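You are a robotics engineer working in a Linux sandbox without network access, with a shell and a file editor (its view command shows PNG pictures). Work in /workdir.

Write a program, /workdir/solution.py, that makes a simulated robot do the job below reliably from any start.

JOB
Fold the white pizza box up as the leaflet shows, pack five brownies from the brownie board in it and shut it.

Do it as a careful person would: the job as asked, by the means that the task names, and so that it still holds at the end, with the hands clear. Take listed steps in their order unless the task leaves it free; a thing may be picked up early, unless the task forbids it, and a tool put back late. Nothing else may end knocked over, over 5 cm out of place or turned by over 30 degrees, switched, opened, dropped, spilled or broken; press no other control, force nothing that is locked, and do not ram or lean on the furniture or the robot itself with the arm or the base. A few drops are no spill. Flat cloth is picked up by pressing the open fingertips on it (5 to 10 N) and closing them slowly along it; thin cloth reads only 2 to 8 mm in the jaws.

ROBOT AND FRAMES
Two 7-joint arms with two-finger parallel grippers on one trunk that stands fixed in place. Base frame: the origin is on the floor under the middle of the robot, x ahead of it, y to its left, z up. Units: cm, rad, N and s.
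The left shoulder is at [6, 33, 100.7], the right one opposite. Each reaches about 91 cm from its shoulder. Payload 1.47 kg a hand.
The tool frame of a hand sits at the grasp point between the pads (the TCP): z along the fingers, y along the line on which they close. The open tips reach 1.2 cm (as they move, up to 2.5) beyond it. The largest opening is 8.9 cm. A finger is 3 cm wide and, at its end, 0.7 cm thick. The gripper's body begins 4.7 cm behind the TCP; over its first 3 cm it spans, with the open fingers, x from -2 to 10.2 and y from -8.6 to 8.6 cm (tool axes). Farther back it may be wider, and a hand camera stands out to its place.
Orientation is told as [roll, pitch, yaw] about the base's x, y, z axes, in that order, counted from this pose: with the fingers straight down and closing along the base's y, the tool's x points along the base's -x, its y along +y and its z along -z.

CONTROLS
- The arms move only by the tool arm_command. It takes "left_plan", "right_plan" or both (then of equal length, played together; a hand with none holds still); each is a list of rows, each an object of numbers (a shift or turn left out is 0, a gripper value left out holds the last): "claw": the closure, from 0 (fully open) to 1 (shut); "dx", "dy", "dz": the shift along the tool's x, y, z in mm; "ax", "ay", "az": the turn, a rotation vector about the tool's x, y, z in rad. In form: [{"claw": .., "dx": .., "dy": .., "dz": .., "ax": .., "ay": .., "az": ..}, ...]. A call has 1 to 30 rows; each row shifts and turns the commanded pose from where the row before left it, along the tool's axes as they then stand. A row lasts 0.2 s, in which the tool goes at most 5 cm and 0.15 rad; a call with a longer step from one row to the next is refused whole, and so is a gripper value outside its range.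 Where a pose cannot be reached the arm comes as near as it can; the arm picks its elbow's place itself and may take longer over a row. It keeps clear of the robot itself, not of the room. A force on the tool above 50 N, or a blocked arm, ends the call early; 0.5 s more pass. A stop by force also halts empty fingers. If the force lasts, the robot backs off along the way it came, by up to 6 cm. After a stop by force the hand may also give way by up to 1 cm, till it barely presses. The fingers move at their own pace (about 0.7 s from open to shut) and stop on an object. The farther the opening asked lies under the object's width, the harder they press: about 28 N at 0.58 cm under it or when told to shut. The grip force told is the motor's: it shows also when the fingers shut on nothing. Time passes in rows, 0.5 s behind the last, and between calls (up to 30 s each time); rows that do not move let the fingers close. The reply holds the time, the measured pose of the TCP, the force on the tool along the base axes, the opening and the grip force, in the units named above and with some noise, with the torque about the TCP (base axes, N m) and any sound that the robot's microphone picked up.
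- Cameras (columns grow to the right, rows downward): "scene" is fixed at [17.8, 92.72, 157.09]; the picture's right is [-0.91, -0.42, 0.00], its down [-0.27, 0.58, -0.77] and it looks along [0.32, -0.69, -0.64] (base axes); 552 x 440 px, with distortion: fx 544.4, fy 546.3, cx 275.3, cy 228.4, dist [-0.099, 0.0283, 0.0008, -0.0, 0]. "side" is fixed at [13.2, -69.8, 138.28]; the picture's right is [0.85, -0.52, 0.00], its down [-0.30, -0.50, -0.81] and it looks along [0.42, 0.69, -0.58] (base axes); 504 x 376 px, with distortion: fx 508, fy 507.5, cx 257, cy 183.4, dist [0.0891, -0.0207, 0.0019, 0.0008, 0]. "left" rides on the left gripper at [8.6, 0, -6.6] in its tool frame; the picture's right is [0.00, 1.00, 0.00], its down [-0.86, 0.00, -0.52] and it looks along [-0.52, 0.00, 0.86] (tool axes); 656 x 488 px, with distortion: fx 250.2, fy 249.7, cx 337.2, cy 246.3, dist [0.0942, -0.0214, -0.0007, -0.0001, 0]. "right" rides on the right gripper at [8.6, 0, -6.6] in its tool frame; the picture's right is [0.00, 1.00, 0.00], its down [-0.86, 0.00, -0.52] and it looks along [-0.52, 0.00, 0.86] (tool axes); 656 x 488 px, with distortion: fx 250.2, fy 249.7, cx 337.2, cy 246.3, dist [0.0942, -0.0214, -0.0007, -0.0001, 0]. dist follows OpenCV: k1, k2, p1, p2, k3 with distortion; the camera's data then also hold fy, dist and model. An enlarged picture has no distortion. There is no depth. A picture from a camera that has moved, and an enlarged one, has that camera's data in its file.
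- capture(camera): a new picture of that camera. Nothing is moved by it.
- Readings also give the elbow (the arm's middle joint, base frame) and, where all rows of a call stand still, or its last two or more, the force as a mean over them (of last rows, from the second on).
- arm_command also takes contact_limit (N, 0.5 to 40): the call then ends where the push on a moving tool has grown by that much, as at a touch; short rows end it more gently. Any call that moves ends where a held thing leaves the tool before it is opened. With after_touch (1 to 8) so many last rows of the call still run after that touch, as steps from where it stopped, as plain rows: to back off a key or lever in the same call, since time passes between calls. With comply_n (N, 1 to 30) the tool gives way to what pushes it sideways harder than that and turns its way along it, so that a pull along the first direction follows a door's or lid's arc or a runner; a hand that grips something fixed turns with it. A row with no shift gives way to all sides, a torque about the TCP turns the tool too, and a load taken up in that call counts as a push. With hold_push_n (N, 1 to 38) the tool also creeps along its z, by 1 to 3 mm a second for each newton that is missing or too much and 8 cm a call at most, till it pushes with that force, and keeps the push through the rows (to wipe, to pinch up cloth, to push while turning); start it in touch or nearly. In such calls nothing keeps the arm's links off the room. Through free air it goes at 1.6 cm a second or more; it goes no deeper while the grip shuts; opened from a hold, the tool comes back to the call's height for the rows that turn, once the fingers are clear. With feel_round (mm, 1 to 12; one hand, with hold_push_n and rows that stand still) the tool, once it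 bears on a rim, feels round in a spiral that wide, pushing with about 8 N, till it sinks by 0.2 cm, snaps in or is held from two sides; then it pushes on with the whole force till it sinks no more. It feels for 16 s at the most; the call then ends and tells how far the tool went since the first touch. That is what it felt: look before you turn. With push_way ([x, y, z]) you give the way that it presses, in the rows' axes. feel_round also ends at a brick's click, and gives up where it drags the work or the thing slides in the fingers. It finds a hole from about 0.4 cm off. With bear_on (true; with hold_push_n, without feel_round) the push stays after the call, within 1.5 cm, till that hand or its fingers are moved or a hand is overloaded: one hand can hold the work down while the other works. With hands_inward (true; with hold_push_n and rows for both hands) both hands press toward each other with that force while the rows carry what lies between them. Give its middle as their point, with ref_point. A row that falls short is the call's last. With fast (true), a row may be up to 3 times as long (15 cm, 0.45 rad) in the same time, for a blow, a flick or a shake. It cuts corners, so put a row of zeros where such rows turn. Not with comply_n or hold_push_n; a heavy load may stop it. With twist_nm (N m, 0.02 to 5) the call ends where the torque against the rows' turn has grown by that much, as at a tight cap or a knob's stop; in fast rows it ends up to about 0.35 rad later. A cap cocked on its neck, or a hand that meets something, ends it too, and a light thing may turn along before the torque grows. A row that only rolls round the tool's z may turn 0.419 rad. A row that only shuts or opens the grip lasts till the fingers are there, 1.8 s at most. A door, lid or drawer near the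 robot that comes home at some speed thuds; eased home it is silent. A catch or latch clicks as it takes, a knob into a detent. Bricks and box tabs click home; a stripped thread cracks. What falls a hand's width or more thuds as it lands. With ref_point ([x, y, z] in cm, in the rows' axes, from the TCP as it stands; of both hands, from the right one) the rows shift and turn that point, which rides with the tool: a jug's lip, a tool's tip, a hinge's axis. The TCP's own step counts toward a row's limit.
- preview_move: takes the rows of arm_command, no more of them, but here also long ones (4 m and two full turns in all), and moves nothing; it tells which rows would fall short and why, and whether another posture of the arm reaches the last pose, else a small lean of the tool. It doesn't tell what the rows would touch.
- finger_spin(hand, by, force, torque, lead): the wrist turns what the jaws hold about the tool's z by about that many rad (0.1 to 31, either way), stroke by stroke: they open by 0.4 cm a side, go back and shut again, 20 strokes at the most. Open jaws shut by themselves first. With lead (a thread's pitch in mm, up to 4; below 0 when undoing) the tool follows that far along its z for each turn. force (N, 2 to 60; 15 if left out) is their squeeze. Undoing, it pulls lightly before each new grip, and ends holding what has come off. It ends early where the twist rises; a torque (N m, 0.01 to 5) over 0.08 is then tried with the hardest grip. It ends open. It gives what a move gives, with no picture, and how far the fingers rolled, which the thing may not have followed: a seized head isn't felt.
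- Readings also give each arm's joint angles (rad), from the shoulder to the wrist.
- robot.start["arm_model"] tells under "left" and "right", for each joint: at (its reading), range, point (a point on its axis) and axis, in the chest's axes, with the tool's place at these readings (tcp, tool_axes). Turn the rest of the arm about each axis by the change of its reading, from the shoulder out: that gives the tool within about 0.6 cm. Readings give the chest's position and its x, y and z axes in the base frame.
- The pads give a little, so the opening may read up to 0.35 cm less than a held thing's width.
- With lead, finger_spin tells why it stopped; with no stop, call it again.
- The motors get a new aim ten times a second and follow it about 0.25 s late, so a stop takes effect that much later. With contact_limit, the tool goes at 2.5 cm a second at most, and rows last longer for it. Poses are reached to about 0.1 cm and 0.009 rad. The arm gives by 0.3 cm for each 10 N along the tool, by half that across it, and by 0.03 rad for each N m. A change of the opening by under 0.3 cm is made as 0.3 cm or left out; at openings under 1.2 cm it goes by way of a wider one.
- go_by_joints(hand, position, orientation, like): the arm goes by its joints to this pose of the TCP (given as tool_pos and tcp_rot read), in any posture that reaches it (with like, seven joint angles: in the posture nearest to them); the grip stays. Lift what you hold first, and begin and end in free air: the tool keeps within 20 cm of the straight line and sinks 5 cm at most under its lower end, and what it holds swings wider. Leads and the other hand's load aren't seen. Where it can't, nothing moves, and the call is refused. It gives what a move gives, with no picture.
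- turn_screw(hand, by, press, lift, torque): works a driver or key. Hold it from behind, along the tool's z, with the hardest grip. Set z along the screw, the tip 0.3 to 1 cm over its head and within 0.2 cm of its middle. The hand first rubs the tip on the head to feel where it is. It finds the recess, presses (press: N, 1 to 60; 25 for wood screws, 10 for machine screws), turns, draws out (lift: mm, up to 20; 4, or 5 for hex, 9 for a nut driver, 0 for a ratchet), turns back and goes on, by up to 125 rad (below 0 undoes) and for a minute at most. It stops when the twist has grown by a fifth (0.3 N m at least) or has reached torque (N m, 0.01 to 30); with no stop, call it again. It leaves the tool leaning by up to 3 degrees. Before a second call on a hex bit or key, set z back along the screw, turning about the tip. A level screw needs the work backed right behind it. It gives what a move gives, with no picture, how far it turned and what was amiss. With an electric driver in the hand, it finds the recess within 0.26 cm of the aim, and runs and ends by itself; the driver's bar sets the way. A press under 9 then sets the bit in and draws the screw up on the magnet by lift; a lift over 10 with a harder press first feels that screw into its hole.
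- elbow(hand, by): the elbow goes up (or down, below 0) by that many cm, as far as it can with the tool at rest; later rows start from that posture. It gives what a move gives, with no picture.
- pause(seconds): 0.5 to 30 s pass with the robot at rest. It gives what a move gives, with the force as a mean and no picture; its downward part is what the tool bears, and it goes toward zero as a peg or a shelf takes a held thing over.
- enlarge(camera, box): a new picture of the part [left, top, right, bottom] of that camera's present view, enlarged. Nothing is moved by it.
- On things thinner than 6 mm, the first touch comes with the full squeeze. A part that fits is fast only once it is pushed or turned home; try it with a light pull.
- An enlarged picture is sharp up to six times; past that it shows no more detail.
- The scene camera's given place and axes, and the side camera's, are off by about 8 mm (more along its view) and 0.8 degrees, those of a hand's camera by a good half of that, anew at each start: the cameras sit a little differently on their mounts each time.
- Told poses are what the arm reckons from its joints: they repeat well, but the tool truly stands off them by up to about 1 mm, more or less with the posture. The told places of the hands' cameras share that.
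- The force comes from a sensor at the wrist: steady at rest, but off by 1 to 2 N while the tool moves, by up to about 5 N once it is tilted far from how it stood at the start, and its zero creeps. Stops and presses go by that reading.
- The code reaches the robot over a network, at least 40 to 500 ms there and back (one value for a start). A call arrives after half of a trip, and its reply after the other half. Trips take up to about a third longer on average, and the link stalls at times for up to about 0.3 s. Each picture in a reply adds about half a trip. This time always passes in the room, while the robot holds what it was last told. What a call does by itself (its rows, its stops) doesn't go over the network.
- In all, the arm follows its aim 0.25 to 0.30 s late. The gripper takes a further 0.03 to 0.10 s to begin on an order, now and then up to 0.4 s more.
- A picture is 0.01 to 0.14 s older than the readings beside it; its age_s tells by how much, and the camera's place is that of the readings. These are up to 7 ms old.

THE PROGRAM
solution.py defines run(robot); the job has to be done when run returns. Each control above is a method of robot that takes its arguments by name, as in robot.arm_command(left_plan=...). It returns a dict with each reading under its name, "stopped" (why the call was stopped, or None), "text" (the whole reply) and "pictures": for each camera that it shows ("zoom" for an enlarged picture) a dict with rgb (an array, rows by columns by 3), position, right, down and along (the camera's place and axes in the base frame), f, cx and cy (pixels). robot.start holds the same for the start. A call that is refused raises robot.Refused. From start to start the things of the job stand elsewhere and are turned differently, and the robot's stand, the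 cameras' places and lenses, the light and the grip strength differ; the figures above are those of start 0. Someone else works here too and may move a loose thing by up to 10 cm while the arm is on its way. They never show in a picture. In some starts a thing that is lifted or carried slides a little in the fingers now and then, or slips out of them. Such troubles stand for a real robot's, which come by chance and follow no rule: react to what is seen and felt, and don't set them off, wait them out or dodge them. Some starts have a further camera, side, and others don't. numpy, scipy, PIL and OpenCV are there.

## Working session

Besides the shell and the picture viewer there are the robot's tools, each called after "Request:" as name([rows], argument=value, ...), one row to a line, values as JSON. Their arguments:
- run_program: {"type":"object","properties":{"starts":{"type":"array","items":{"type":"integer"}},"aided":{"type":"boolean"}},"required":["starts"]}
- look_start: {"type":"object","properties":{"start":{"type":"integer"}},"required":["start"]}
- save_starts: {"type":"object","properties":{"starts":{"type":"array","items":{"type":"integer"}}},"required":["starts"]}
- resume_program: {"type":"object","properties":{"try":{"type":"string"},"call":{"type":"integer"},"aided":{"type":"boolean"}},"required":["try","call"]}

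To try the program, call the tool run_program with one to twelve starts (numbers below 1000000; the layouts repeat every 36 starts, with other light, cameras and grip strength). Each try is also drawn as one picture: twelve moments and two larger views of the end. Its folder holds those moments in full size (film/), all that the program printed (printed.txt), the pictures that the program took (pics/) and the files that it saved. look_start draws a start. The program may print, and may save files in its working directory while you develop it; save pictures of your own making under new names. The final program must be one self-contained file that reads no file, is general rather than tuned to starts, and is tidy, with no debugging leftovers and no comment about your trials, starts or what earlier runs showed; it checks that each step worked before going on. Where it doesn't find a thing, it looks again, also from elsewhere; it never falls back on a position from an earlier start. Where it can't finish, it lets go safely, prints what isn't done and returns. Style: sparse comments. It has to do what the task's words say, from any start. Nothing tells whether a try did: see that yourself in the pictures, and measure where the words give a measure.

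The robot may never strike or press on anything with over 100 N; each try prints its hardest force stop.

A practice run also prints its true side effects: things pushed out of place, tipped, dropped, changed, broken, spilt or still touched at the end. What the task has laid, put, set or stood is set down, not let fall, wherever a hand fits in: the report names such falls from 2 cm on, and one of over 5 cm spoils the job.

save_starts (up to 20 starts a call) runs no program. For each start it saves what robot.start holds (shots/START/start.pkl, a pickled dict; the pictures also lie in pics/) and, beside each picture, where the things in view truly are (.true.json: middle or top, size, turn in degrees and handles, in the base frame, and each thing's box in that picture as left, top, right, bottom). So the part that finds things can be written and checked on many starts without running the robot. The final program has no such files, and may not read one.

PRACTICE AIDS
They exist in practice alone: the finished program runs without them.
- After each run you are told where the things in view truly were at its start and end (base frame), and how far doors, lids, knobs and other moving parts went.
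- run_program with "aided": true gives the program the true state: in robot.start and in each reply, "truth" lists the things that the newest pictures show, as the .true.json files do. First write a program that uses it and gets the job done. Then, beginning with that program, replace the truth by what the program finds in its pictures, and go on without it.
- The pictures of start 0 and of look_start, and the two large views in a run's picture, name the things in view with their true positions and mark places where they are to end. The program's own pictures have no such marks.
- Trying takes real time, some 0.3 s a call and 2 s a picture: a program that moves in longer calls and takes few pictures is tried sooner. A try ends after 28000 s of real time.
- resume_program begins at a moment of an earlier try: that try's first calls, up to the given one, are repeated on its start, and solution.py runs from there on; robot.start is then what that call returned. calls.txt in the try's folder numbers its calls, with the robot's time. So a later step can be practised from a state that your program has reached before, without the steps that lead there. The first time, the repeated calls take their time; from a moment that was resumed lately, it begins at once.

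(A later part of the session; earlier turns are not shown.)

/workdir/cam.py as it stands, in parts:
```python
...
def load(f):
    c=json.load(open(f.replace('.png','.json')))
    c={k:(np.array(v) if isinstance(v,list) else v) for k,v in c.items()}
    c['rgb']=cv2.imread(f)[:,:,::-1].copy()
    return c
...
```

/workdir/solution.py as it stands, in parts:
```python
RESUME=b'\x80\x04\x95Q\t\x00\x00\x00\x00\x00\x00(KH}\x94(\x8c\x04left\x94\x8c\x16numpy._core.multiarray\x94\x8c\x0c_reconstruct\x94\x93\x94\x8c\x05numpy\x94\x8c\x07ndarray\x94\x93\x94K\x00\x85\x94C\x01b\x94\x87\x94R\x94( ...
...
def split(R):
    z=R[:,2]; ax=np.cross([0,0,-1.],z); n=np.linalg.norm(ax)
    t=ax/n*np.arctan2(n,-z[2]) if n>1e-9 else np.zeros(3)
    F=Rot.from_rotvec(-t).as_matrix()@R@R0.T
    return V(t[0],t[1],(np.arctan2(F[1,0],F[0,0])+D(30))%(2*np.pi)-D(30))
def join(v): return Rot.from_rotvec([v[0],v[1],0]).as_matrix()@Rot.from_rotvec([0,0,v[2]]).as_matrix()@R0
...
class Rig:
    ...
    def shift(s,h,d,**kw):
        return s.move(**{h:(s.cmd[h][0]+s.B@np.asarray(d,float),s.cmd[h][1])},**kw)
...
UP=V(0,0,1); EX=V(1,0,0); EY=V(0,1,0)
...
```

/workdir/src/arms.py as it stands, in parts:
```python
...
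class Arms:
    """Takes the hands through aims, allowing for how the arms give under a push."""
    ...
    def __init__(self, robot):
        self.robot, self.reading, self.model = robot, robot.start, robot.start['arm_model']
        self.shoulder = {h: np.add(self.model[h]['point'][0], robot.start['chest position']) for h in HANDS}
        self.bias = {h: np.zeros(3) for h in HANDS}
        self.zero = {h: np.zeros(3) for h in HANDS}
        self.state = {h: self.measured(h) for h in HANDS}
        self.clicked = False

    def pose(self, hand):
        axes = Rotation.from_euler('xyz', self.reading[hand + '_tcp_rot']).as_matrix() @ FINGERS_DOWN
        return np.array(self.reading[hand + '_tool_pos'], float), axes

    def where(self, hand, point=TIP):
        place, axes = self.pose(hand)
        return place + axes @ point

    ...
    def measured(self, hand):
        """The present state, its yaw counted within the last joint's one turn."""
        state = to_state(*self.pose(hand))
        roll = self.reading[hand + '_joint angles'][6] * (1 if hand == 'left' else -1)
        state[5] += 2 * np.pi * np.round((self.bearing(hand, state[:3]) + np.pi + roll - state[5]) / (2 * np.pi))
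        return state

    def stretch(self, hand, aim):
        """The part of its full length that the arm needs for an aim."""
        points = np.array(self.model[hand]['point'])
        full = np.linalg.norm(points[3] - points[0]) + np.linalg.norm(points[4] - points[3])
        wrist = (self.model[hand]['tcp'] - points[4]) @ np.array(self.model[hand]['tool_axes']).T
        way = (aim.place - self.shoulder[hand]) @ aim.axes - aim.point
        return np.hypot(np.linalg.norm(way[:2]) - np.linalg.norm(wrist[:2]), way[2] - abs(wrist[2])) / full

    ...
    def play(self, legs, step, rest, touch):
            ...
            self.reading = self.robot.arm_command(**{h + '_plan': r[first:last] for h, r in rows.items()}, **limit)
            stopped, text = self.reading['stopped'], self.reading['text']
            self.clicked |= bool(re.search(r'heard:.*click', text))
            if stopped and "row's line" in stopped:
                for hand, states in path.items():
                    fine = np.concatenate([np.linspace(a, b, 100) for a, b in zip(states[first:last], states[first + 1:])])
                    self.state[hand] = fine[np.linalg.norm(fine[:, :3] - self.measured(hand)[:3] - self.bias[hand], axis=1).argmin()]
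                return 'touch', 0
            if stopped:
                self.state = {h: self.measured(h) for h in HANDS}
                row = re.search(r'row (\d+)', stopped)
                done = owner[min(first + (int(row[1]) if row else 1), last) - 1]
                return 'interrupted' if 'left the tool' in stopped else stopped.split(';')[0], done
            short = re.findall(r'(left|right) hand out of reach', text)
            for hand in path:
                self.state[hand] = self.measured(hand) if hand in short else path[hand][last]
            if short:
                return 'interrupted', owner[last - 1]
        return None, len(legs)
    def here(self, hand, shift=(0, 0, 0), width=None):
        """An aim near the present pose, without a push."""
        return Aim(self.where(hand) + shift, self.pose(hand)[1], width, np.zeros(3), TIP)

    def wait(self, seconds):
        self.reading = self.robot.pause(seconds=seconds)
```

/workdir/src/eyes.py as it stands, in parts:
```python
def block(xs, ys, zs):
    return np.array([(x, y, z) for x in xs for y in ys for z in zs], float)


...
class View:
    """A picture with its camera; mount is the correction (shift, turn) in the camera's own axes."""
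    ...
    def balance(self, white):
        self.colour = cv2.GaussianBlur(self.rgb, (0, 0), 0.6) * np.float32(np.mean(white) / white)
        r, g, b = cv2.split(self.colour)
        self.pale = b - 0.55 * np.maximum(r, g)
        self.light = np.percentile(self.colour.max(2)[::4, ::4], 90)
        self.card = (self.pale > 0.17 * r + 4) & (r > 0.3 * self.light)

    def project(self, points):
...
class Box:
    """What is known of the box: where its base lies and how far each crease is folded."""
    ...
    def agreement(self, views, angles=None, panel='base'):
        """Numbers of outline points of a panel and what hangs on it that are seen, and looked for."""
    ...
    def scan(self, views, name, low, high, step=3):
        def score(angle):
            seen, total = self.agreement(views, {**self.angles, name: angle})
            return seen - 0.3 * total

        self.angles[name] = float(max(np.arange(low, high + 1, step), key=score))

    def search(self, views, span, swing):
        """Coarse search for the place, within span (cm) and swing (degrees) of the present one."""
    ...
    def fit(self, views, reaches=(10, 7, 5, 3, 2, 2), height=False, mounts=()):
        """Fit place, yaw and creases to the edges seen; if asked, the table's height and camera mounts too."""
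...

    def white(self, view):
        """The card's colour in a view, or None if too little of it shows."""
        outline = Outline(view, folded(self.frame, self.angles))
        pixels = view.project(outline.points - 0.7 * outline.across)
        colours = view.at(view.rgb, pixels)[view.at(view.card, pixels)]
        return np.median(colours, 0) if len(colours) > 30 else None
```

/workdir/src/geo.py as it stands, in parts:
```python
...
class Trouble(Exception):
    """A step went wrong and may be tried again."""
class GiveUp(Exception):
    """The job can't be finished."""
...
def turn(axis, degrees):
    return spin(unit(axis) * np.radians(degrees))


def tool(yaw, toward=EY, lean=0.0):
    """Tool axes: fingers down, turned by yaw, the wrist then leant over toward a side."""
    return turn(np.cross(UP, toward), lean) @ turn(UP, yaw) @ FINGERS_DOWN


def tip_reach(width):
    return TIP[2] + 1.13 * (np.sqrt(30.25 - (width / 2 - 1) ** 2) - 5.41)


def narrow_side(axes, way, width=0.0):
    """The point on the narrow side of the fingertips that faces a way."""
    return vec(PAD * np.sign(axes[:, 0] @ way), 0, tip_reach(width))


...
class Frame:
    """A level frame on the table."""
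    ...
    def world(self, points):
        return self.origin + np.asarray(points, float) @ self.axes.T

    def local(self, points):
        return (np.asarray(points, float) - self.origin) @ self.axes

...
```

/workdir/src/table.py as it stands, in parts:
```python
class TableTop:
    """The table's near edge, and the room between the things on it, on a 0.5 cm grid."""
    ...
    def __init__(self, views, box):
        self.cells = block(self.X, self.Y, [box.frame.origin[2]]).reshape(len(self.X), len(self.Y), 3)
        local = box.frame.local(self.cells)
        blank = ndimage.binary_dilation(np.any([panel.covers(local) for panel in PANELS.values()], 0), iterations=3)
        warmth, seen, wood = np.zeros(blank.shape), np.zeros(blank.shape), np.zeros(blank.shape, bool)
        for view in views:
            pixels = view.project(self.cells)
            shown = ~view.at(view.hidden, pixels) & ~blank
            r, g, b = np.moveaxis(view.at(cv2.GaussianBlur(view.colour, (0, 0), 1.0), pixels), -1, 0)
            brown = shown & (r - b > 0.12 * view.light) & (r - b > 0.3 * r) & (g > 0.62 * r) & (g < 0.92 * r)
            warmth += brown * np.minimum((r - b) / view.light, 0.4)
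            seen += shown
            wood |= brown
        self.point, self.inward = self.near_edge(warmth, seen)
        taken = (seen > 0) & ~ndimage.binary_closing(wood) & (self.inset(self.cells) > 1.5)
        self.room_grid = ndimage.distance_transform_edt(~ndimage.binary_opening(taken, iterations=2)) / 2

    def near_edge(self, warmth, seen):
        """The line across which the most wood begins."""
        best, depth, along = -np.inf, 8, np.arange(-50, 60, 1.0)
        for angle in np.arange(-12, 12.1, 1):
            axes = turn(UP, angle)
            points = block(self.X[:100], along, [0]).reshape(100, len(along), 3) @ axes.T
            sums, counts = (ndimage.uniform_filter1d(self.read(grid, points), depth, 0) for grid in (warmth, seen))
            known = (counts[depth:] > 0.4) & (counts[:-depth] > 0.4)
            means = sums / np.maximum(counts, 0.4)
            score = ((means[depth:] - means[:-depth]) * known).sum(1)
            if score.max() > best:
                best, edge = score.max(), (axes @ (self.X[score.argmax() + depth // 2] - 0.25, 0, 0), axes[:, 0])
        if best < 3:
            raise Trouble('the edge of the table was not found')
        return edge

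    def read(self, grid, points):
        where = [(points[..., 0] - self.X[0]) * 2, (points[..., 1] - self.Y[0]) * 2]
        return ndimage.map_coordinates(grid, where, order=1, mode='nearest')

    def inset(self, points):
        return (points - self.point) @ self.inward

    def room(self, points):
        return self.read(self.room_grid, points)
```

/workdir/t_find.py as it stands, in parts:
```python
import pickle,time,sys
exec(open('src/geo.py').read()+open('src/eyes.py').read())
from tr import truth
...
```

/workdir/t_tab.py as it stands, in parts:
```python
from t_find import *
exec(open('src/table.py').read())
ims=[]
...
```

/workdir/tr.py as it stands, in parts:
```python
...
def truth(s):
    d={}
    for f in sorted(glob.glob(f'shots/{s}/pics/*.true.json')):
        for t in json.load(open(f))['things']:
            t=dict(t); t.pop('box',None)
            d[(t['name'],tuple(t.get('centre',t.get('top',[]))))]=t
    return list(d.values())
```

```bash
cd /workdir; cat > src/cake.py <<'E'


def find_brownies(views, middle, span, levels):
    """Frames at the foot of the brownies seen within span of a place; levels are the heights they may lie at."""
    pitch = 0.15
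    xs, ys = (np.arange(c - s, c + s, pitch) for c, s in zip(middle, span))
    cells = block(xs, ys, [0]).reshape(len(xs), len(ys), 3)
    masks = []
    for view in views:
        r, g, b = cv2.split(view.colour)
        dark = ndimage.binary_closing((r < 0.42 * view.light) & (r > 1.15 * b) & (r > 1.2 * g), iterations=2)
        masks.append(np.where(view.hidden, 0, np.where(ndimage.binary_fill_holes(dark), 1, -1)))
    found = []
    for level in levels:
        votes = np.array([view.at(mask, view.project(cells + (level + z) * UP))
                          for view, mask in zip(views, masks) for z in (0.1, BROWNIE[2] - 0.1)])
        feet = ndimage.binary_opening((votes.min(0) >= 0) & (votes.sum(0) >= 2), iterations=6)
        labels, count = ndimage.label(feet)
        for label in range(1, count + 1):
            spots = cells[labels == label][:, :2].astype(np.float32)
            centre, size, angle = cv2.minAreaRect(spots)
            area = len(spots) * pitch ** 2
            if 3.0 < min(size) and max(size) < 4.9 and area > 0.7 * np.prod(size):
                found.append((area, Frame((*centre, level), angle)))
    kept = []
    for _, frame in sorted(found, key=lambda item: -item[0]):
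        if all(np.linalg.norm(frame.origin - other.origin) > 3 for other in kept):
            kept.append(frame)
    return kept
E
cat > src/job.py <<'E'


def arc(out, angle):
    """The ways along and off a panel that is folded up from lying toward out."""
    return out * cos(angle) + UP * sin(angle), UP * cos(angle) - out * sin(angle)


def on_lid(wall, lid, along, off=0.0):
    """A point of the lid in the box's frame, for given folds of the back wall and the lid."""
    way, normal = arc(EY, wall + lid)
    return vec(0, WALL_Y, CARD / 2) + WALL_HIGH * arc(EY, wall)[0] + along * way + off * normal


def between(start, end, count):
    return [Frame(start.origin + (end.origin - start.origin) * t, start.yaw + (end.yaw - start.yaw) * t)
            for t in np.linspace(0, 1, count + 1)[1:]]


class Job:
    FLAT_ROOM = np.vstack([block(np.arange(-14, 21), np.arange(-15, 16), [0]),
                           block(np.arange(-9, 10), np.arange(-24, -15), [0]),
                           block(np.arange(-12, 13, 2), np.arange(16, 37, 2), [0])])
    LID_ROOM = np.vstack([block(np.arange(-14, 20), np.arange(-12, 32), [0]),
                          block(np.arange(-8, 9), np.arange(32, 43), [0])])

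    def __init__(self, robot):
        self.robot, self.arms = robot, Arms(robot)
        self.mounts = {hand: np.zeros(6) for hand in HANDS}
        self.whites = {hand: np.ones(3) for hand in HANDS}
        self.box, self.table = None, None

    def at(self, *args, **options):
        return self.box.frame.aim(*args, **options)

    # Looking

    def view(self, hand, reading=None):
        reading = reading or self.robot.capture(camera=hand)
        hands = {h: (*self.arms.pose(h), self.arms.width(h)) for h in HANDS}
        view = View(reading['pictures'][hand], hand, hands, self.mounts[hand])
        view.balance(self.whites[hand])
        return view

    def look(self, yaws, creases=()):
        """Stand the hands off and find the box again; creases: (name, lowest, highest) of uncertain folds."""
        for aside in (0, 4, -4):
            self.arms.move(**{hand: self.at(vec(aside, y, 17) + 3 * tool(yaw)[:, 0], tool(yaw), 0)
                              for hand, y, yaw in zip(HANDS, (17, -15), yaws)})
            if self.box.follow([self.view(hand) for hand in HANDS], creases):
                return
        raise GiveUp('the box was lost from sight')

    def survey(self):
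        """Find the blank, the table's edge and height, and how the hand cameras sit."""
        views = [self.view(hand, self.robot.start) for hand in HANDS]
        if self.arms.where('right')[1] < -30:
            self.arms.move(right=self.arms.here('right', (0, -26 - self.arms.where('right')[1], 0))._replace(axes=tool(30)),
                           left=self.arms.here('left', 8 * EY)._replace(axes=tool(30)))
        for aside in (0, 8, -6, 0):
            above = Frame((48, 8 + aside, USUAL_TABLE))
            for yaw, height in ((90, 23), (180, 19)):
                self.arms.move(left=above.aim((0, 16, height), tool(yaw), 0), right=above.aim((0, -16, height), tool(yaw), 0))
                views += [self.view(hand) for hand in HANDS]
            self.box = Box(Frame((56, 3, USUAL_TABLE)))
            self.box.search(views[-4:], 22, 60)
            if self.calibrate(views, True):
                height = self.feel_height()
                before = Frame((*self.box.frame.origin[:2], height), self.box.frame.yaw)
                self.look((180, 180))
                if np.linalg.norm(self.box.frame.origin[:2] - before.origin[:2]) < 2:
                    self.box.frame = before
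                    self.calibrate(views, False)
                    self.table = TableTop(views, self.box)
                    return
            views = []
        raise GiveUp('the flat box was not found')

    def calibrate(self, views, height):
        for mount in self.mounts.values():
            mount[:] = 0
        self.box.fit(views, height=height, mounts=list(self.mounts.values()))
        for hand in HANDS:
            whites = [white for view in views if view.name == hand and (white := self.box.white(view)) is not None]
            if whites:
                self.whites[hand] = np.median(whites, 0)
        for view in views:
            view.balance(self.whites[view.name])
        return all(seen > 0.5 * total - 8 for seen, total in (self.box.agreement([view]) for view in views))

    def feel_height(self):
        axes = tool(180)
        self.arms.move(right=[self.at((0, -4, 9), axes, 0), self.at((0, -4, 2), axes)], trim=True)
        if not self.arms.move(right=self.at((0, -4, -1.5), axes), step=0.3, touch=3):
            raise GiveUp('the table was not felt')
        self.arms.move(right=self.arms.here('right')._replace(push=-7 * UP), rest=2)
        height = self.arms.where('right')[2] + 0.01 * self.arms.force('right')[2] - CARD
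        self.rise('right')
        return height

    # Small moves

    def rise(self, *hands, height=10):
        ups = {hand: max(height - self.box.frame.local(self.arms.where(hand))[2], 0.5) for hand in hands}
        self.arms.move(**{hand: [self.arms.here(hand, 0.5 * UP), self.arms.here(hand, up * UP)] for hand, up in ups.items()})

    def let_go(self):
        """Open what pinches and draw both hands straight up."""
        self.arms.state = {hand: self.arms.measured(hand) for hand in HANDS}
        widths = {hand: self.arms.width(hand) for hand in HANDS}
        self.arms.move(rest=2, **{hand: self.arms.here(hand, width=width + 1.5 if 0.15 < width < 7 else width)
                                  for hand, width in widths.items()})
        self.rise(*HANDS, height=14)

    def achieve(self, what, done, act, yaws, creases=(), tries=4):
        """Act and look till it is done."""
        for _ in range(tries):
            if done():
                return
            try:
                act()
            except Trouble as trouble:
                print(f'{what}: {trouble}')
                self.let_go()
            self.look(yaws, creases)
        if not done():
            raise GiveUp(f'could not {what}')

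    def hold_down(self, hand, spot, axes, force=29):
        """Press shut fingertips on the card. Returns the hand's plan for taking up a sideways push."""
        place = vec(*spot, CARD + abs(axes[2, 0]) * PAD + abs(axes[2, 1]) * 0.55)
        self.arms.move(trim=True, **{hand: [self.at(place + 9 * UP, axes, 0), self.at(place + 0.8 * UP, axes)]})
        self.arms.move(step=0.7, **{hand: [self.at(place, axes), self.at(place, axes, push=-force * UP)]})
        return lambda push: {hand: self.at(place, axes, push=0.5 * push - force * UP)}

    def pinch_front(self):
        """The right hand takes the finished front wall. Returns its plan for taking up a sideways push."""
        place, axes = vec(0, -9.34, 2.5), tool(180)
        self.arms.move(right=[self.at(place + 7 * UP, axes, 3.5), self.at(place, axes)], trim=True)
        self.arms.move(right=self.at(place, axes, 0), rest=3)
        if not 0.5 < self.arms.width('right') < 1.6:
            raise Trouble('the front wall is not in the fingers')
        return lambda push: {'right': self.at(place, axes, push=0.8 * push)}

    def unpinch(self, hand):
        self.arms.move(rest=2, **{hand: self.arms.here(hand, width=3.5)})
        self.rise(hand)

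    def side_grip(self, side, angle, width=None, up=0):
        axes = turn(side * EY, 90 - angle) @ tool(90, EY, 35)
        return self.at(vec(side * SIDE_X, 5.5, CARD / 2 + up) + 2.8 * arc(side * EX, angle)[0], axes, width)

    def pinch_side(self, side, angle):
        rest = self.box.angles[f'{SIDE_NAME[side]} side']
        self.arms.move(left=[self.side_grip(side, rest, 4, up=8), self.side_grip(side, rest)], trim=True)
        self.arms.move(left=self.side_grip(side, angle, 0), rest=3)
        if not 0.12 < self.arms.width('left') < 0.8:
            raise Trouble('the side is not in the fingers')

    # Placing the blank

    def crowding(self, places, needed, liked_y):
        """How badly places suit the box. The table's edge must not lie right under an edge to be lifted."""
        inset = self.table.inset(places)
        overlap = np.maximum(1.5 - self.table.room(places[:, None] + Frame((0, 0, 0), self.table.yaw).world(needed)), 0)
        astray = np.maximum(7.5 - inset, 0) + np.maximum(np.minimum(inset - 11.5, 17 - inset), 0)
        return (0.1 * overlap.sum(1) + 4 * astray + 0.2 * np.maximum(10.5 - inset, 0)
                + 0.03 * (places[:, 0] - 50) ** 2 + 0.01 * (places[:, 1] - liked_y) ** 2)

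    def settle(self, needed, liked_y, shift):
        places = block(np.arange(36, 62, 0.5), np.arange(-6, 20), [self.box.frame.origin[2]])
        costs = self.crowding(places, needed, liked_y)
        goal = Frame(places[costs.argmin()], self.table.yaw)

        def placed():
            frame = self.box.frame
            return abs(frame.yaw - goal.yaw) < 4 and self.crowding(frame.origin[None], needed, liked_y)[0] < costs.min() + 2

        self.achieve('move the box to a free place', placed, lambda: shift(goal), (180, 180))

    def slide_blank(self, goal):
        spots, axes, press = {'left': vec(2, 18, CARD), 'right': vec(0, -4, CARD)}, tool(180), -11 * UP
        self.arms.move(trim=True, **{h: [self.at(s + 8 * UP, axes, 0), self.at(s + 0.8 * UP, axes)] for h, s in spots.items()})
        start = self.box.frame
        count = int(max(np.linalg.norm(goal.world(s) - start.world(s)) for s in spots.values()) / 2) + 1
        frames = [start] + between(start, goal, count)
        self.arms.move(step=2.5, **{h: [self.at(s, axes)] + [frame.aim(s, axes, push=press) for frame in frames]
                                    for h, s in spots.items()})
        self.box.frame = goal
        self.rise(*HANDS)

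    def slide_box(self, goal):
        self.pinch_front()
        self.arms.move(right=[frame.aim((0, -9.34, 2.55), tool(180)) for frame in between(self.box.frame, goal, 5)])
        self.box.frame = goal
        self.unpinch('right')

    # Folding

    def fold_up(self, hand, name, along, yaw, top, brace, dwell=4):
        """Fold a flat panel up to top degrees with the narrow side of shut fingers."""
        panel, axes = PANELS[name], tool(yaw)
        out, point = panel.out, narrow_side(axes, -panel.out)
        hinge = panel.crease + along * np.abs(np.cross(out, UP))
        length = ((panel.corners - hinge) @ out).max()

        def finger(place, push=(0, 0, 0)):
            return self.at(place, axes, 0, push, point)

        def move(aims, load=0, **options):
            self.arms.move(**{hand: aims}, **brace(load * out), **options)

        def on_panel(angle, radius):
            way, normal = arc(out, angle)
            return hinge + radius * way - CARD / 2 * normal

        outside = on_panel(0, length + 0.9)
        move([finger(outside + 9 * UP), finger(outside + 0.7 * UP)], trim=True)
        if self.box.angles[name] < 8:
            # Only friction can start the edge off the table; once bent, it stays high enough to push.
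            edge, firm = on_panel(0, length), 17
            floor = -0.1 if self.table.inset(self.box.frame.world(edge)) > 0.5 else -0.35
            move(finger(outside + floor * UP), step=0.5)
            for _ in range(4):
                move(finger(edge + floor * UP, -firm * out), firm, step=0.8)
                felt = self.box.frame.axes.T @ self.arms.force(hand)
                slack = (self.box.frame.local(self.arms.where(hand, point)) - edge) @ out
                if abs(felt @ out - firm) < 3 and felt[2] < 5:
                    break
                edge = edge + slack * out
                floor += 0.03 * max(felt[2] - 3, 0)
                if length - (edge - hinge) @ out > 1.5:
                    raise Trouble(f'the edge of the {name} was not felt')
            hinge = hinge + (self.box.frame.local(self.arms.where(hand, point)) - on_panel(0, length)) @ out * out
            move([finger(on_panel(a, length) + floor * UP, 3.5 * arc(out, a)[1] - firm * arc(out, a)[0])
                  for a in (12, 24, 36)], firm, rest=2)
            if self.arms.force(hand) @ self.box.frame.axes @ out < 5:
                raise Trouble(f'the {name} slipped off the finger')
            move([finger(on_panel(30, length) + 1.6 * out), finger(on_panel(0, length + 1) + 0.2 * UP)])

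        def pushing(angle):
            if angle >= 90:
                return finger(on_panel(angle, length - 1.1), 3.5 * arc(out, angle)[1])
            place = on_panel(angle, length)
            place[2] = max(place[2] - 1.1, 0.25)
            return finger(place, -np.interp(angle, (12, 24, 48, 90), (7, 7, 5, 3.5)) * out)

        angles = [a for a in (14, 24, 36, 48, 60, 75, 90, 106, 122, 138, 152) if a < top - 5] + [top]
        move([pushing(a) for a in angles], 4)
        self.arms.wait(dwell)
        self.box.angles[name] = 0.6 * (top - 8)
        back = [finger(on_panel(a, length - 1.1)) for a in (135, 110, 85, 65) if a < top]
        move(back + [finger(on_panel(0, length + 0.8) + z * UP) for z in (3.5, 10)])

    def fold_side(self, side):
        name = f'{SIDE_NAME[side]} side'

        def act():
            self.arms.move(left=self.at((side * 16, 8, 14), tool(0)), right=self.at((-5 * side, -7, 11), tool(180, -EY, 35)))
            brace = self.hold_down('right', (-5 * side, -1), tool(180, -EY, 35))
            self.fold_up('left', name, 1.5 if side > 0 else 0, 0, 145, brace)
            self.box.angles[name] = 79
            self.rise('right')

        self.achieve(f'fold the {name} up', lambda: self.box.angles[name] > 71, act, (20, 180), [(name, 0, 93)])

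    def fold_ear(self, hand, side, end, yaw, upright, top):
        """Sweep shut fingers round an ear's crease."""
        axes, (way, inward) = tool(yaw), arc(side * EX, upright)
        hinge = vec(side * SIDE_X, end * EAR_Y, CARD / 2) + 3.6 * way

        def behind(angle, gap=0, up=0):
            along, off = end * EY * cos(angle) + inward * sin(angle), inward * cos(angle) - end * EY * sin(angle)
            gap += CARD / 2 + PAD * abs(off @ axes[:, 0]) + 1.1 * abs(off @ axes[:, 1])
            return self.at((*(hinge + 3.6 * along - gap * off)[:2], 3 + up), axes, 0)

        self.arms.move(trim=True, **{hand: [behind(0, 1, 7), behind(0, 1)]})
        self.arms.move(step=2, **{hand: [behind(a) for a in np.linspace(0, top, 11)]})
        self.arms.wait(4)
        self.arms.move(**{hand: [behind(top - 25), behind(top - 50), behind(80), behind(80, up=7)]})

    def fold_front_ear(self, side):
        name = f'{SIDE_NAME[side]} front ear'

        def act():
            self.pinch_side(side, 85)
            self.fold_ear('right', side, -1, 90, 85, 152 if self.box.angles[name] < 45 else 160)
            self.box.angles[name] = 88
            self.unpinch('left')

        self.achieve(f'fold the {name} in', lambda: self.box.angles[name] > 76, act, (20, 90), [(name, 0, 114)])

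    def bend_inner_wall(self):
        """Raise the front's free edge a little, so that open fingers can get at it."""
        def act():
            self.arms.move(left=self.at((0, -6, 12), tool(0, EY, 30)), right=self.at((0, -23, 12), tool(90)))
            brace = self.hold_down('left', (0, -12.6), tool(0, EY, 30))
            self.fold_up('right', 'inner wall', 0, 90, 46, brace, dwell=1)
            self.box.angles.update({'wall top': 5, 'inner wall': 15})
            self.rise('left')

        self.achieve('raise the edge of the front', lambda: self.box.angles['inner wall'] > 9, act, (20, 90),
                     [('inner wall', 0, 45)])

    def straddle(self, y, z, outside, lead=0):
        """Open right hand: one fingertip at y, z to push the front, the other outside the near side to right it."""
        tilt = np.degrees(np.arcsin(np.clip((z - 3.4) / FULL_OPEN, 0, 1)))
        axes = turn(UP, -np.degrees(np.arcsin(lead / FULL_OPEN / cos(tilt)))) @ tool(90, -EX, tilt)
        pin, reach = axes @ (0, -4.6, 1.2), max((axes @ (x, FULL_OPEN / 2, 1.2))[0] for x in (-1.4, 1.4))
        return self.at((-outside - reach, y - pin[1], z - pin[2]), axes, FULL_OPEN, point=(0, 0, 0))

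    def roll_front(self):
        """Front wall up and inner wall over, with both sides held upright so that it passes between them."""
        self.pinch_side(1, 80)
        self.arms.move(right=[self.straddle(-23, 9, 11.3)._replace(axes=self.box.frame.axes @ tool(90)),
                              self.straddle(-22.8, 0.3, 11.3)], trim=True)
        rising = ((-21.55, 0.3, 0), (-21.15, 0.9, 0), (-20.5, 2.6, 0), (-19.3, 4.6, 0.5), (-17.5, 6.5, 1.5),
                  (-15.35, 7.9, 2.2), (-13.05, 8.5, 2.8), (-10.65, 8.6, 3))
        self.arms.move(right=[self.straddle(y, z, 11.3, lead) for y, z, lead in rising], step=1.5)
        self.arms.move(right=self.straddle(-10.6, 8.6, 9.3, 3), left=self.side_grip(1, 89), step=1)
        for y, z, lead in ((-9, 8.6, 3), (-7.35, 7.7, 2), (-6, 6.5, 1), (-5, 5.6, 0), (-4, 3.5, 0)):
            self.arms.move(right=self.straddle(y, z, 9.3, lead), step=1)
            if np.linalg.norm(self.arms.force('right')) > 15:
                raise Trouble('the inner wall is caught')

        def swung(angle):
            axes = tool(90 + angle)
            nearest = min((axes @ (x, -y, 1.2))[1] for x in (-PAD, PAD) for y in (4.45, 5.1))
            return self.at((-3.5 - (axes @ (0, -4.7, 1.2))[0], -5.6 - nearest, 4.3), axes, point=(0, 0, 0))

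        def closing(width, x, y, z, asked=None, push=0):
            return self.at((x, y, z), tool(180), width if asked is None else asked, -push * EY,
                           (0, width / 2, tip_reach(width)))

        self.arms.move(right=[swung(a) for a in range(0, 91, 15)], step=2)
        for args in ((6.5, -3, -6, 2.3), (4.5, -2, -6.5, 1.2), (3.2, -1.2, -7, 0.6)):
            self.arms.move(right=closing(*args), rest=2)
        for push in (0, 4, 8, 12, 12, 16, 16):
            width = max(self.arms.width('right') - 0.8, 0.95)
            self.arms.move(right=closing(width, -1, -9.8 + width, 0.65, 0, push), rest=5)
            if self.arms.width('right') < 1.15:
                break
        else:
            raise Trouble('the inner wall does not come up to the front wall')
        self.arms.move(right=closing(0.95, -1, -8.85, 0.65, 0))
        self.unpinch('left')

    def press_tabs(self):
        axes = tool(270, vec(-0.5, 1, 0), 35)
        self.arms.move(left=[self.at((-4, 6, 13), tool(200), 0), self.at((-6.5, -3, 10), axes), self.at((-6.5, -9.4, 7.2), axes)],
                       trim=True)
        self.arms.clicked = False
        for force in (8, 16, 23, 29, 34, 38, 41, 44):
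            self.arms.move(left=self.at((-6.5, -9.4, 5.65), axes, push=-force * UP), step=0.6, rest=1)
            if self.arms.clicked:
                break
        self.arms.move(left=[self.at((-6.5, -9.2, 6.5), axes), self.at((-6.5, -3, 11), axes)])
        self.unpinch('right')

    def lock_front(self):
        def act():
            self.roll_front()
            self.press_tabs()
            self.box.angles.update({name: 90 for name in CREASES if re.search('side|front', name)})
            self.box.angles.update({'wall top': 80, 'inner wall': 100})

        self.achieve('lock the front wall', lambda: self.arms.clicked and self.box.angles['front wall'] > 84, act,
                     (180, 180), [('front wall', 0, 96)], tries=1)

    def fold_back_ears(self):
        names = {side: f'{word} back ear' for side, word in SIDE_NAME.items()}

        def act():
            self.pinch_front()
            for side, name in names.items():
                if self.box.angles[name] < 84:
                    self.fold_ear('left', side, 1, 270, 90, 158 if self.box.angles[name] < 45 else 166)
                    self.box.angles[name] = 92
            self.unpinch('right')

        self.achieve('fold the back ears in', lambda: all(self.box.angles[name] >= 84 for name in names.values()), act,
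                     (180, 180), [(name, 0, 120) for name in names.values()])

    def fold_flap(self):
        """The flap is creased only lightly: its spring against the front wall keeps the lid shut."""
        def act():
            self.fold_up('left', 'flap', 0, 270, 92, self.pinch_front(), dwell=0.5)
            self.box.angles['flap'] = 47
            self.unpinch('right')

        self.achieve('fold the flap up', lambda: self.box.angles['flap'] > 36, act, (180, 180), [('flap', 0, 75)])

    def fold_wing(self, side):
        name, axes = f'{SIDE_NAME[side]} wing', tool(180, vec(-0.3, -1, 0), 34)

        def act():
            self.arms.move(left=self.at((side * 14, 30, 14), tool(0)), right=self.at((-3 * side, 14, 12), axes))
            self.fold_up('left', name, 26, 0, 162, self.hold_down('right', (-3 * side, 23.5), axes), dwell=5)
            self.rise('right')
            self.arms.move(left=self.at((side * 8, 30, 15), tool(20)), right=self.at((0, 0, 15), tool(180)))

        self.achieve(f'fold the {name} up', lambda: self.box.angles[name] > 87, act, (20, 180), [(name, 0, 111)])

    def raise_back(self):
        flap = self.box.angles['flap'] + 5

        def by_flap(angle, width=None, off=0):
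            way = arc(EY, angle + flap)[0]
            return self.at(on_lid(angle, 0, FLAP_Y - LID_Y) + (2.2 + off) * way, turn(EX, angle + flap - 90) @ tool(180), width)

        def act():
            self.pinch_front()
            rest = self.box.angles['back wall']
            self.arms.move(left=[self.at((0, 34, 16), tool(180)), by_flap(rest, 3, 7), by_flap(rest)])
            self.arms.move(left=by_flap(rest, 0), rest=3)
            self.arms.move(left=[by_flap(a) for a in np.linspace(rest, 65, 8)[1:]], step=3.5)
            self.arms.wait(2)
            self.arms.move(left=[by_flap(a) for a in (52, 39, 26)], step=3.5)
            self.arms.move(left=by_flap(26, 3.5), rest=3)
            self.arms.move(left=by_flap(24, off=6))
            self.box.angles.update({'back wall': 18, 'lid': -1})
            self.unpinch('right')

        self.achieve('raise the back wall', lambda: self.box.angles['back wall'] > 9, act, (180, 180), [('back wall', 0, 45)])

    # Packing

    def brownie_overview(self):
        """The brownies that lie in the box, and the others."""
        origin = self.box.frame.origin
        views = []
        for x, y in ((origin[0] + 2, origin[1] - 4), (origin[0] + 4, -22), (origin[0] + 8, -34)):
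            self.arms.move(right=Frame((min(x, 62), y, origin[2])).aim((0, 0, 20), tool(180), 0))
            views.append(self.view('right'))
        self.box.follow(views[:2])
        packed = find_brownies(views[:1], self.box.frame.origin, (12, 12), [origin[2] + CARD])
        packed = [b for b in packed if np.abs(self.box.frame.local(b.origin)[:2]).max() < 6.5]
        loose = find_brownies(views, (58, -15), (30, 40), origin[2] + vec(0, 0.5, 1, 1.5))
        return packed, [b for b in loose if self.table.inset(b.origin) > 0
                        and all(np.linalg.norm(b.origin - p.origin) > 2 for p in packed)]

    def grasp_axes(self, brownie):
        """Fingers square to the brownie, leant about their closing line as far as the reach asks."""
        yaw = (brownie.yaw - 140) % 90 + 140
        for lean in range(0, 40, 5):
            axes = tool(yaw, tool(yaw)[:, 0] * -1, lean)
            if self.arms.stretch('right', Frame(brownie.origin).aim(7 * UP, axes)) < 0.965:
                break
        return yaw, lean

    def fetch(self, brownie, slot):
        def over(frame, yaw, height, width=None):
            axes = tool(yaw, -tool(yaw)[:, 0], lean)
            return frame.aim((0, 0, height + PAD * sin(lean)) - 0.3 * tool(yaw)[:, 0] * sin(lean), axes, width)

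        for _ in range(3):
            yaw, lean = self.grasp_axes(brownie)
            self.arms.move(right=[over(Frame(brownie.origin), yaw, z, 5.6) for z in (10, 6)], trim=True)
            near = find_brownies([self.view('right')], brownie.origin, (13, 13), [brownie.origin[2]])
            if not near:
                raise Trouble('a brownie is gone')
            seen, brownie = brownie, min(near, key=lambda b: np.linalg.norm(b.origin - brownie.origin))
            if np.linalg.norm(seen.origin - brownie.origin) < 2:
                break
        yaw, source = self.grasp_axes(brownie)[0], Frame(brownie.origin)
        self.arms.move(right=[over(source, yaw, z) for z in (3, 0.35)], step=1.5)
        self.arms.move(right=over(source, yaw, 0.35, 3.65), rest=4)
        self.arms.lost = False
        target = Frame(self.box.frame.world((*slot, CARD)), self.box.frame.yaw)
        carry = target.origin[2] + 6.2 - source.origin[2]
        self.arms.move(right=[over(source, yaw, 1.5), over(source, yaw, carry), over(target, 180, 6.2)], step=3)
        if self.arms.lost:
            raise Trouble('a brownie slipped out')
        self.arms.move(right=[over(target, 180, z) for z in (1.5, 0.35)], step=2)
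        self.arms.move(right=over(target, 180, 0.35, 4.9), rest=2)
        self.arms.move(right=over(target, 180, 9))

    def pack(self):
        for _ in range(5):
            packed, loose = self.brownie_overview()
            if len(packed) >= 5:
                return
            taken = [self.box.frame.local(b.origin)[:2] for b in packed]
            slots = [s for s in ((5, 3.8), (3, -3), (0, 3.8), (-3, -3), (-5, 3.8))
                     if all(np.abs(t - s).max() > 4 for t in taken)]
            try:
                for brownie, slot in zip(sorted(loose, key=lambda b: -b.origin[0]), slots):
                    self.fetch(brownie, slot)
            except Trouble as trouble:
                print(f'pack the brownies: {trouble}')
                self.let_go()
        raise GiveUp('could not pack five brownies')

    # Shutting

    def shut_lid(self):
        def right(y, z, lean, press=0):
            axes = tool(90, -EY, lean)
            return self.at((0, y, z), axes, 6, -press * UP, narrow_side(axes, EY, 6))

        def left(place, lean=19, press=0):
            axes = tool(270, EY, lean)
            return self.at(place, axes, 0, -press * UP, narrow_side(axes, -EY))

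        def under_edge(wall, lean):
            return left(on_lid(wall, 0, FLAP_Y - LID_Y, -CARD / 2) - 3 * vec(0, sin(lean), cos(lean)), lean)

        def outside(lid, along, press=0, wall=90):
            return left(on_lid(wall, lid, along, -CARD / 2), press=press)

        move = self.arms.move
        rest = self.box.angles['back wall']
        edge = on_lid(rest, 0, FLAP_Y - LID_Y)
        low = max(edge[2] - 3.5, 0.5)
        move(right=[right(-13, 12, 10), right(-11.5, 8, 30), right(-10.6, 3, 30), right(-9.85, 3, 30)],
             left=[left((0, 38, 18), 10), left((0, 39, low + 7), 35), left((0, 37, low + 2), 35), left((0, edge[1] + 0.5, low), 35)])
        move(left=[under_edge(wall, lean) for wall, lean in ((12, 35), (25, 35), (35, 30), (45, 25), (55, 20), (65, 19))
                   if wall > rest], step=3)
        move(left=[outside(0, 15, wall=75), outside(0, 14, wall=89), outside(15, 14), outside(25, 14)], step=3)
        move(left=[outside(lid, 14) for lid in (35, 45, 55, 65, 71)], step=2)
        move(left=[outside(71, t) for t in (10, 6, 4)] + [outside(71, 2.6, 4), outside(71, 2, 15)], step=1.5)
        move(right=[right(-12.8, 4, 25), right(-12.6, 7.4, 10)], step=2)
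        move(right=[right(y, z, 10) for y, z in ((-11, 7.3), (-10.2, 6.6), (-9.3, 6.1), (-8.4, 5.9))], step=0.5)
        move(right=right(-8.4, 5.65, 10, 8), rest=2)
        move(left=[outside(71, 3, 3), outside(71, 12)], step=2)
        for lid in (74, 77, 80, 83):
            move(left=outside(lid, 12))
        move(right=[right(-8.6, 6.2, 10), right(-12, 9, 15), right(-15, 13, 10)])
        move(left=[outside(88, 12), outside(90, 12, 8)], step=0.5)
        self.arms.wait(4)
        self.box.angles.update({'back wall': 90, 'lid': 90, 'flap': 88, 'near wing': 90, 'far wing': 90})
        self.rise('left', height=12)

    def shut(self):
        self.achieve('shut the lid', lambda: self.box.angles['back wall'] + self.box.angles['lid'] > 175, self.shut_lid,
                     (180, 180), [('lid', 0, 96)], tries=1)

    def steps(self):
        return [('find the flat box', self.survey),
                ('lay it out', lambda: self.settle(self.FLAT_ROOM, 10, self.slide_blank)),
                ('near side up', lambda: self.fold_side(-1)),
                ('far side up', lambda: self.fold_side(1)),
                ('near front ear in', lambda: self.fold_front_ear(-1)),
                ('far front ear in', lambda: self.fold_front_ear(1)),
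                ('edge of the front up', self.bend_inner_wall),
                ('front wall up and locked', self.lock_front),
                ('make room for the lid', lambda: self.settle(self.LID_ROOM, 1, self.slide_box)),
                ('back ears in', self.fold_back_ears),
                ('flap up', self.fold_flap),
                ('near wing up', lambda: self.fold_wing(-1)),
                ('far wing up', lambda: self.fold_wing(1)),
                ('back wall up', self.raise_back),
                ('pack five brownies', self.pack),
                ('shut the lid', self.shut)]


def run(robot):
    job = Job(robot)
    steps = job.steps()
    for index, (_, step) in enumerate(steps):
        try:
            step()
        except (GiveUp, Trouble, robot.Refused) as reason:
            print(f'Stopped: {reason}. Not done:', ', '.join(name for name, _ in steps[index:]))
            try:
                job.let_go()
            except (Trouble, robot.Refused):
                print('The hands could not be drawn clear.')
            return
    print('The box is folded, holds five brownies and is shut.')
E
python3 - <<'E'
s=open('src/eyes.py').read()
s=s.replace('''    def white(self, view):''','''    def follow(self, views, creases=()):
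        """Update from new views; False if they don't show the box. creases: (name, lowest, highest) to be sought."""
        start = self.frame, dict(self.angles)
        for span in (0, 12):
            if span:
                self.search(views, span, 32)
            self.fit(views)
            for name, low, high in creases:
                self.scan(views, name, low, high)
            self.fit(views, (4, 3, 2, 2))
            seen, total = self.agreement(views)
            if seen > 0.5 * total > 20:
                return True
            self.frame, self.angles = start[0], dict(start[1])
        return False

    def white(self, view):''')
open('src/eyes.py','w').write(s)
s=open('src/table.py').read()
s=s.replace("self.point, self.inward = self.near_edge(warmth, seen)","self.point, self.yaw = self.near_edge(warmth, seen)")
s=s.replace("0, 0), axes[:, 0])","0, 0), angle)")
s=s.replace("return (points - self.point) @ self.inward","return (points - self.point) @ vec(cos(self.yaw), sin(self.yaw), 0)")
s=s.replace("(r - b > 0.12 * view.light) & (r - b > 0.3 * r)","(r > 0.33 * view.light) & (r - b > 0.3 * r)")
s=s.replace("raise Trouble('the edge","raise GiveUp('the edge")
s=s.replace('''        self.room_grid = ndimage.distance_transform_edt(~ndimage.binary_opening(taken, iterations=2)) / 2''','''        taken = ndimage.binary_closing(ndimage.binary_opening(taken, iterations=2), iterations=6)
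        self.room_grid = ndimage.distance_transform_edt(~taken) / 2''')
open('src/table.py','w').write(s)
s=open('src/arms.py').read()
s=s.replace("        self.clicked = False\n","        self.clicked = self.lost = False\n")
s=s.replace("            if stopped:\n                self.state =","            if stopped:\n                self.lost |= 'left the tool' in stopped\n                self.state =")
open('src/arms.py','w').write(s)
E
cat > src/dbg.py <<'E'


# ---------------------------------------------------------------- development wrapper
import pickle, zlib, base64, sys, traceback, time as _time
np.set_printoptions(suppress=True, linewidth=200)
class D: n = 0; job = None; truth = {}; t0 = _time.time(); views = 0; step = ''; quiet = False
def log(*a):
    with open('log.txt', 'a') as f: print(*a, file=f)
_print = print
def print(*a):
    log('PRINT', *a); _print(*a)
def short(name): return ''.join(w[0] for w in name.split()) if ' ' in name else name
def ours(name): return name.replace('white pizza box ', '').replace('left ', 'near ').replace('right ', 'far ').replace('lid near', 'near').replace('lid far', 'far').replace('lid flap', 'flap')
def true_angles(T): return {ours(t['name']): t['now'] for t in T or [] if 'now' in t}
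def abbr(n): return {'far wing': 'fW', 'near wing': 'nW', 'front wall': 'fw'}.get(n, short(n))
def fmt(A): return ' '.join(f'{abbr(k)}={v:.0f}' for k, v in sorted(A.items()) if abs(v) > .5)
class Counted:
    def __init__(s, robot): s.r = robot; s.start = robot.start; s.Refused = robot.Refused
    def __getattr__(s, k):
        f = getattr(s.r, k)
        def g(**kw):
            out = f(**kw); D.n += 1; D.last = out
            for t in out.get('truth') or []:
                if t['name'] == 'white pizza box':
                    o = D.truth.get('box'); D.truth['box'] = t
                    if o and np.linalg.norm(np.subtract(o['centre'], t['centre'])) > 1.5: log('   BOX MOVED', o['centre'], o['yaw'], '->', t['centre'], t['yaw'])
            return out
        return g
_play = Arms.play
def play(s, legs, *a):
    why, done = _play(s, legs, *a); r = s.reading
    F = D.job.box.frame if D.job.box else Frame((0, 0, 74)); A = true_angles(r.get('truth'))
    ch = {k: v for k, v in A.items() if abs(v - D.truth.get(k, 0)) >= 2}; D.truth.update(ch)
    f = lambda h: ' '.join(f'{v:.0f}' for v in F.axes.T @ s.force(h) + 0)
    log(f"[{D.n}] {r['time']:.0f}", *[f"{h[0]}({' '.join(f'{v:.2f}' for v in F.local(s.where(h)))}) F({f(h)}) w{s.width(h):.2f}" + (f" g{r[h+'_grip_force']:.1f}" if s.width(h) > .1 and r[h+'_grip_force'] > .4 else '') for h in HANDS if h in legs[0]],
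        *[f"|{h[0]} F({f(h)})" for h in HANDS if h not in legs[0] and np.linalg.norm(s.force(h)) > 4], ' '.join(f'{abbr(k)}={v:.0f}' for k, v in sorted(ch.items())), (r['stopped'] or '')[:90],
        *[l[:200] for l in r['text'].split('\n') if not (l.startswith(('time:', 'chest ', 'left_', 'right_', 'stopped in', 'stops so far')) or 'joints allow' in l)])
    return why, done
Arms.play = play
_init = View.__init__
def vinit(s, picture, name, hands, mount):
    _init(s, picture, name, hands, mount); D.views += 1; s.id = f'{D.n:03d}{name[0]}'
    p = {k: v for k, v in picture.items() if k != 'rgb'}
    cv2.imwrite(f'snap_{s.id}.png', np.ascontiguousarray(np.asarray(picture['rgb'])[:, :, ::-1]))
    s.truth = getattr(D, 'last', D.job.robot.start).get('truth')
    with open('views.pkl', 'ab') as f: pickle.dump(('view', s.id, p, name, hands, mount.copy(), D.job.whites[name], s.truth, D.step), f)
View.__init__ = vinit
_follow = Box.follow
def follow(s, views, creases=()):
    before = (s.frame.origin, s.frame.yaw, dict(s.angles)); t0 = _time.process_time()
    ok = _follow(s, views, creases); seen, total = s.agreement(views)
    T = [t for v in views for t in v.truth or []]; A = true_angles(T); b = [t for t in T if t['name'] == 'white pizza box']
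    with open('views.pkl', 'ab') as f: pickle.dump(('follow', [v.id for v in views], before, creases, D.step), f)
    log(f'  LOOK {ok} {seen:.0f}/{total} {_time.process_time()-t0:.1f}s at', s.frame.origin.round(2), round(s.frame.yaw, 1), 'true', b and (b[0]['centre'], b[0]['yaw']),
        ' '.join(f'{abbr(k)}={v:.0f}' + (f'!{A[k]:.0f}' if k in A and abs(A[k] - v) > 3 else '') for k, v in sorted(s.angles.items()) if abs(v) > .5 or abs(A.get(k, 0)) > 3))
    if CHEAT and b:
        bad = np.linalg.norm(s.frame.origin[:2] - b[0]['centre'][:2]) > .3 or abs(s.frame.yaw - b[0]['yaw']) > 1.5
        if bad: s.frame = Frame((*b[0]['centre'][:2], s.frame.origin[2]), b[0]['yaw']); log('  CHEAT frame')
        for k, v in A.items():
            if abs(v - s.angles[k]) > 4: s.angles[k] = v
        return True
    return ok
Box.follow = follow
_find = find_brownies
def find_brownies(views, middle, span, levels):
    t0 = _time.process_time(); out = _find(views, middle, span, levels)
    T = {tuple(t['centre']): t for v in views for t in v.truth or [] if t['name'] == 'brownie'}
    with open('views.pkl', 'ab') as f: pickle.dump(('brownies', [v.id for v in views], middle, span, levels), f)
    def err(b):
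        if not T: return (*b.origin.round(1), round(b.yaw))
        c = min(T, key=lambda c: np.linalg.norm(b.origin - c)); return tuple(float(x) for x in (*(b.origin + (0, 0, .9) - c).round(1), round((b.yaw - T[c]['yaw'] + 45) % 90 - 45)))
    log(f'  BROWNIES {len(out)} of {len(T)} {_time.process_time()-t0:.1f}s', [err(b) for b in out])
    if CHEAT > 1: return [Frame(np.subtract(c, (0, 0, .9)), t['yaw']) for c, t in T.items() if (np.abs(np.subtract(c[:2], middle[:2])) < span).all()]
    return out
def save_state(job, index):
    a = job.arms
    st = dict(n=D.n, index=index, mounts=job.mounts, whites=job.whites, arms={k: v for k, v in a.__dict__.items() if k not in ('robot', 'reading')},
              box=job.box and (job.box.frame.origin, job.box.frame.yaw, job.box.angles), table=job.table and (job.table.point, job.table.yaw, job.table.room_grid.astype(np.float16)),
              rest={k: v for k, v in job.__dict__.items() if k not in ('robot', 'arms', 'mounts', 'whites', 'box', 'table')})
    with open('state.pkl', 'ab') as f: pickle.dump(st, f)
def load_state(job, st):
    D.n = st['n']; job.mounts, job.whites = st['mounts'], st['whites']; job.arms.__dict__.update(st['arms']); job.__dict__.update(st['rest'])
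    job.box = Box(Frame(*st['box'][:2])); job.box.angles = st['box'][2]
    job.table = TableTop.__new__(TableTop); job.table.point, job.table.yaw, g = st['table']; job.table.room_grid = g.astype(float)
_jinit, _steps = Job.__init__, Job.steps
ST = RESUME and pickle.loads(zlib.decompress(base64.b64decode(RESUME)))
def jinit(s, robot):
    D.job = s
    if ST:
        robot.start.setdefault('arm_model', ST['arms']['model']); robot.start.setdefault('chest position', [0, 0, 100.7])
    _jinit(s, Counted(robot))
    if ST: load_state(s, ST)
def steps(s):
    def wrap(i, name, step):
        def go():
            if i > LAST: raise SystemExit
            D.step = name; save_state(s, i); log(f'== {i} {name} call {D.n} robot {s.arms.reading["time"]:.0f}s real {_time.time()-D.t0:.0f}s'); step()
        return go
    return [(n, wrap(i, n, f)) for i, (n, f) in enumerate(_steps(s)) if i >= (ST['index'] if ST else 0)]
Job.__init__, Job.steps = jinit, steps
_run = run
def run(robot):
    try: _run(robot)
    except SystemExit: pass
    except Exception: log(traceback.format_exc()); raise
    log(f'== end call {D.n} robot {D.job.arms.reading["time"]:.0f}s real {_time.time()-D.t0:.0f}s')
E
cat > M <<'E'
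#!/usr/bin/env python3
# ./M [final] [cheat=0/1/2] [last=N] [from=RUN:STEP]   builds solution.py
import sys,pickle,glob,os,time,zlib,base64
os.chdir('/workdir'); o=dict(a.split('=') for a in sys.argv[1:] if '=' in a)
src=''.join(open(f'src/{x}.py').read() for x in ('geo','eyes','table','cake','arms','job'))
if 'final' not in sys.argv:
    res=None
    if 'from' in o:
        r,i=o['from'].split(':'); d=glob.glob(f'runs/{r}*')[0]; f=open(d+'/state.pkl','rb')
        while True:
            st=pickle.load(f)
            if st['index']==int(i): break
        res=base64.b64encode(zlib.compress(pickle.dumps(st))); print('resume',os.path.basename(d),'call',st['n'])
    src+=f"\nRESUME={res!r}\nCHEAT={o.get('cheat',0)}\nLAST={o.get('last',99)}\n"+open('src/dbg.py').read()
    if os.path.exists('src/patch.py'): src+=open('src/patch.py').read()
compile(src,'s','exec'); open('solution.py','w').write(src); print(time.ctime())
E
chmod +x M; ./M cheat=1 last=1; python3 -m pyflakes solution.py 2>&1 | head; python3 - <<'E'
import pickle,numpy as np
for s in range(36):
    st=pickle.load(open(f'shots/{s}/start.pkl','rb')); print(s,np.round(st['left_tool_pos']),np.round(st['right_tool_pos']),end=' | ' if s%3<2 else '\n')
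E
```

```text
Tue Dec 29 04:44:06 2026
python3.13: No module named pyflakes
0 [ 52.   0. 103.] [ 48. -44. 104.] | 1 [ 39.   3. 108.] [ 38. -26. 108.] | 2 [50.  2. 97.] [ 39. -32. 105.]
3 [ 46.   4. 100.] [ 41. -32. 103.] | 4 [46.  4. 99.] [ 42. -40. 106.] | 5 [ 46.   5. 102.] [ 45. -38. 100.]
6 [ 39.   5. 109.] [ 44. -43. 102.] | 7 [ 45.  11. 100.] [ 39. -25. 108.] | 8 [ 51.   2. 106.] [ 49. -42. 101.]
9 [ 54.   2. 104.] [ 44. -43. 100.] | 10 [ 46.   2. 100.] [ 45. -45.  97.] | 11 [ 46.   8. 102.] [ 42. -33. 102.]
12 [ 45.   8. 102.] [ 46. -38.  97.] | 13 [ 39.   4. 108.] [ 45. -37. 106.] | 14 [ 46.  -3. 105.] [ 43. -51. 104.]
15 [ 46.   7. 102.] [ 45. -42. 105.] | 16 [ 46.   2. 105.] [ 43. -32. 100.] | 17 [ 38.   9. 109.] [ 47. -28.  98.]
18 [ 46.   3. 102.] [ 37. -28. 108.] | 19 [ 45.  11. 104.] [ 44. -28. 100.] | 20 [46.  6. 97.] [ 40. -36. 105.]
21 [46.  7. 99.] [ 48. -32.  97.] | 22 [ 46.   5. 102.] [ 41. -37. 103.] | 23 [ 46.   3. 102.] [ 41. -35. 105.]
24 [45. 10. 98.] [ 48. -43. 103.] | 25 [ 46.   8. 103.] [ 38. -32. 107.] | 26 [ 39.  -4. 108.] [ 42. -49. 106.]
27 [ 46.  -1. 100.] [ 44. -33. 107.] | 28 [ 45.  10. 102.] [ 38. -27. 108.] | 29 [ 50.   2. 102.] [ 47. -45. 107.]
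30 [ 45.  13. 106.] [ 47. -28. 100.] | 31 [ 39.   6. 107.] [ 46. -46. 100.] | 32 [ 46.   5. 101.] [ 50. -42. 101.]
33 [ 46.   0. 106.] [ 44. -40. 107.] | 34 [ 46.  -0. 100.] [ 38. -37. 106.] | 35 [ 46.  -3. 108.] [ 43. -48. 106.]
```

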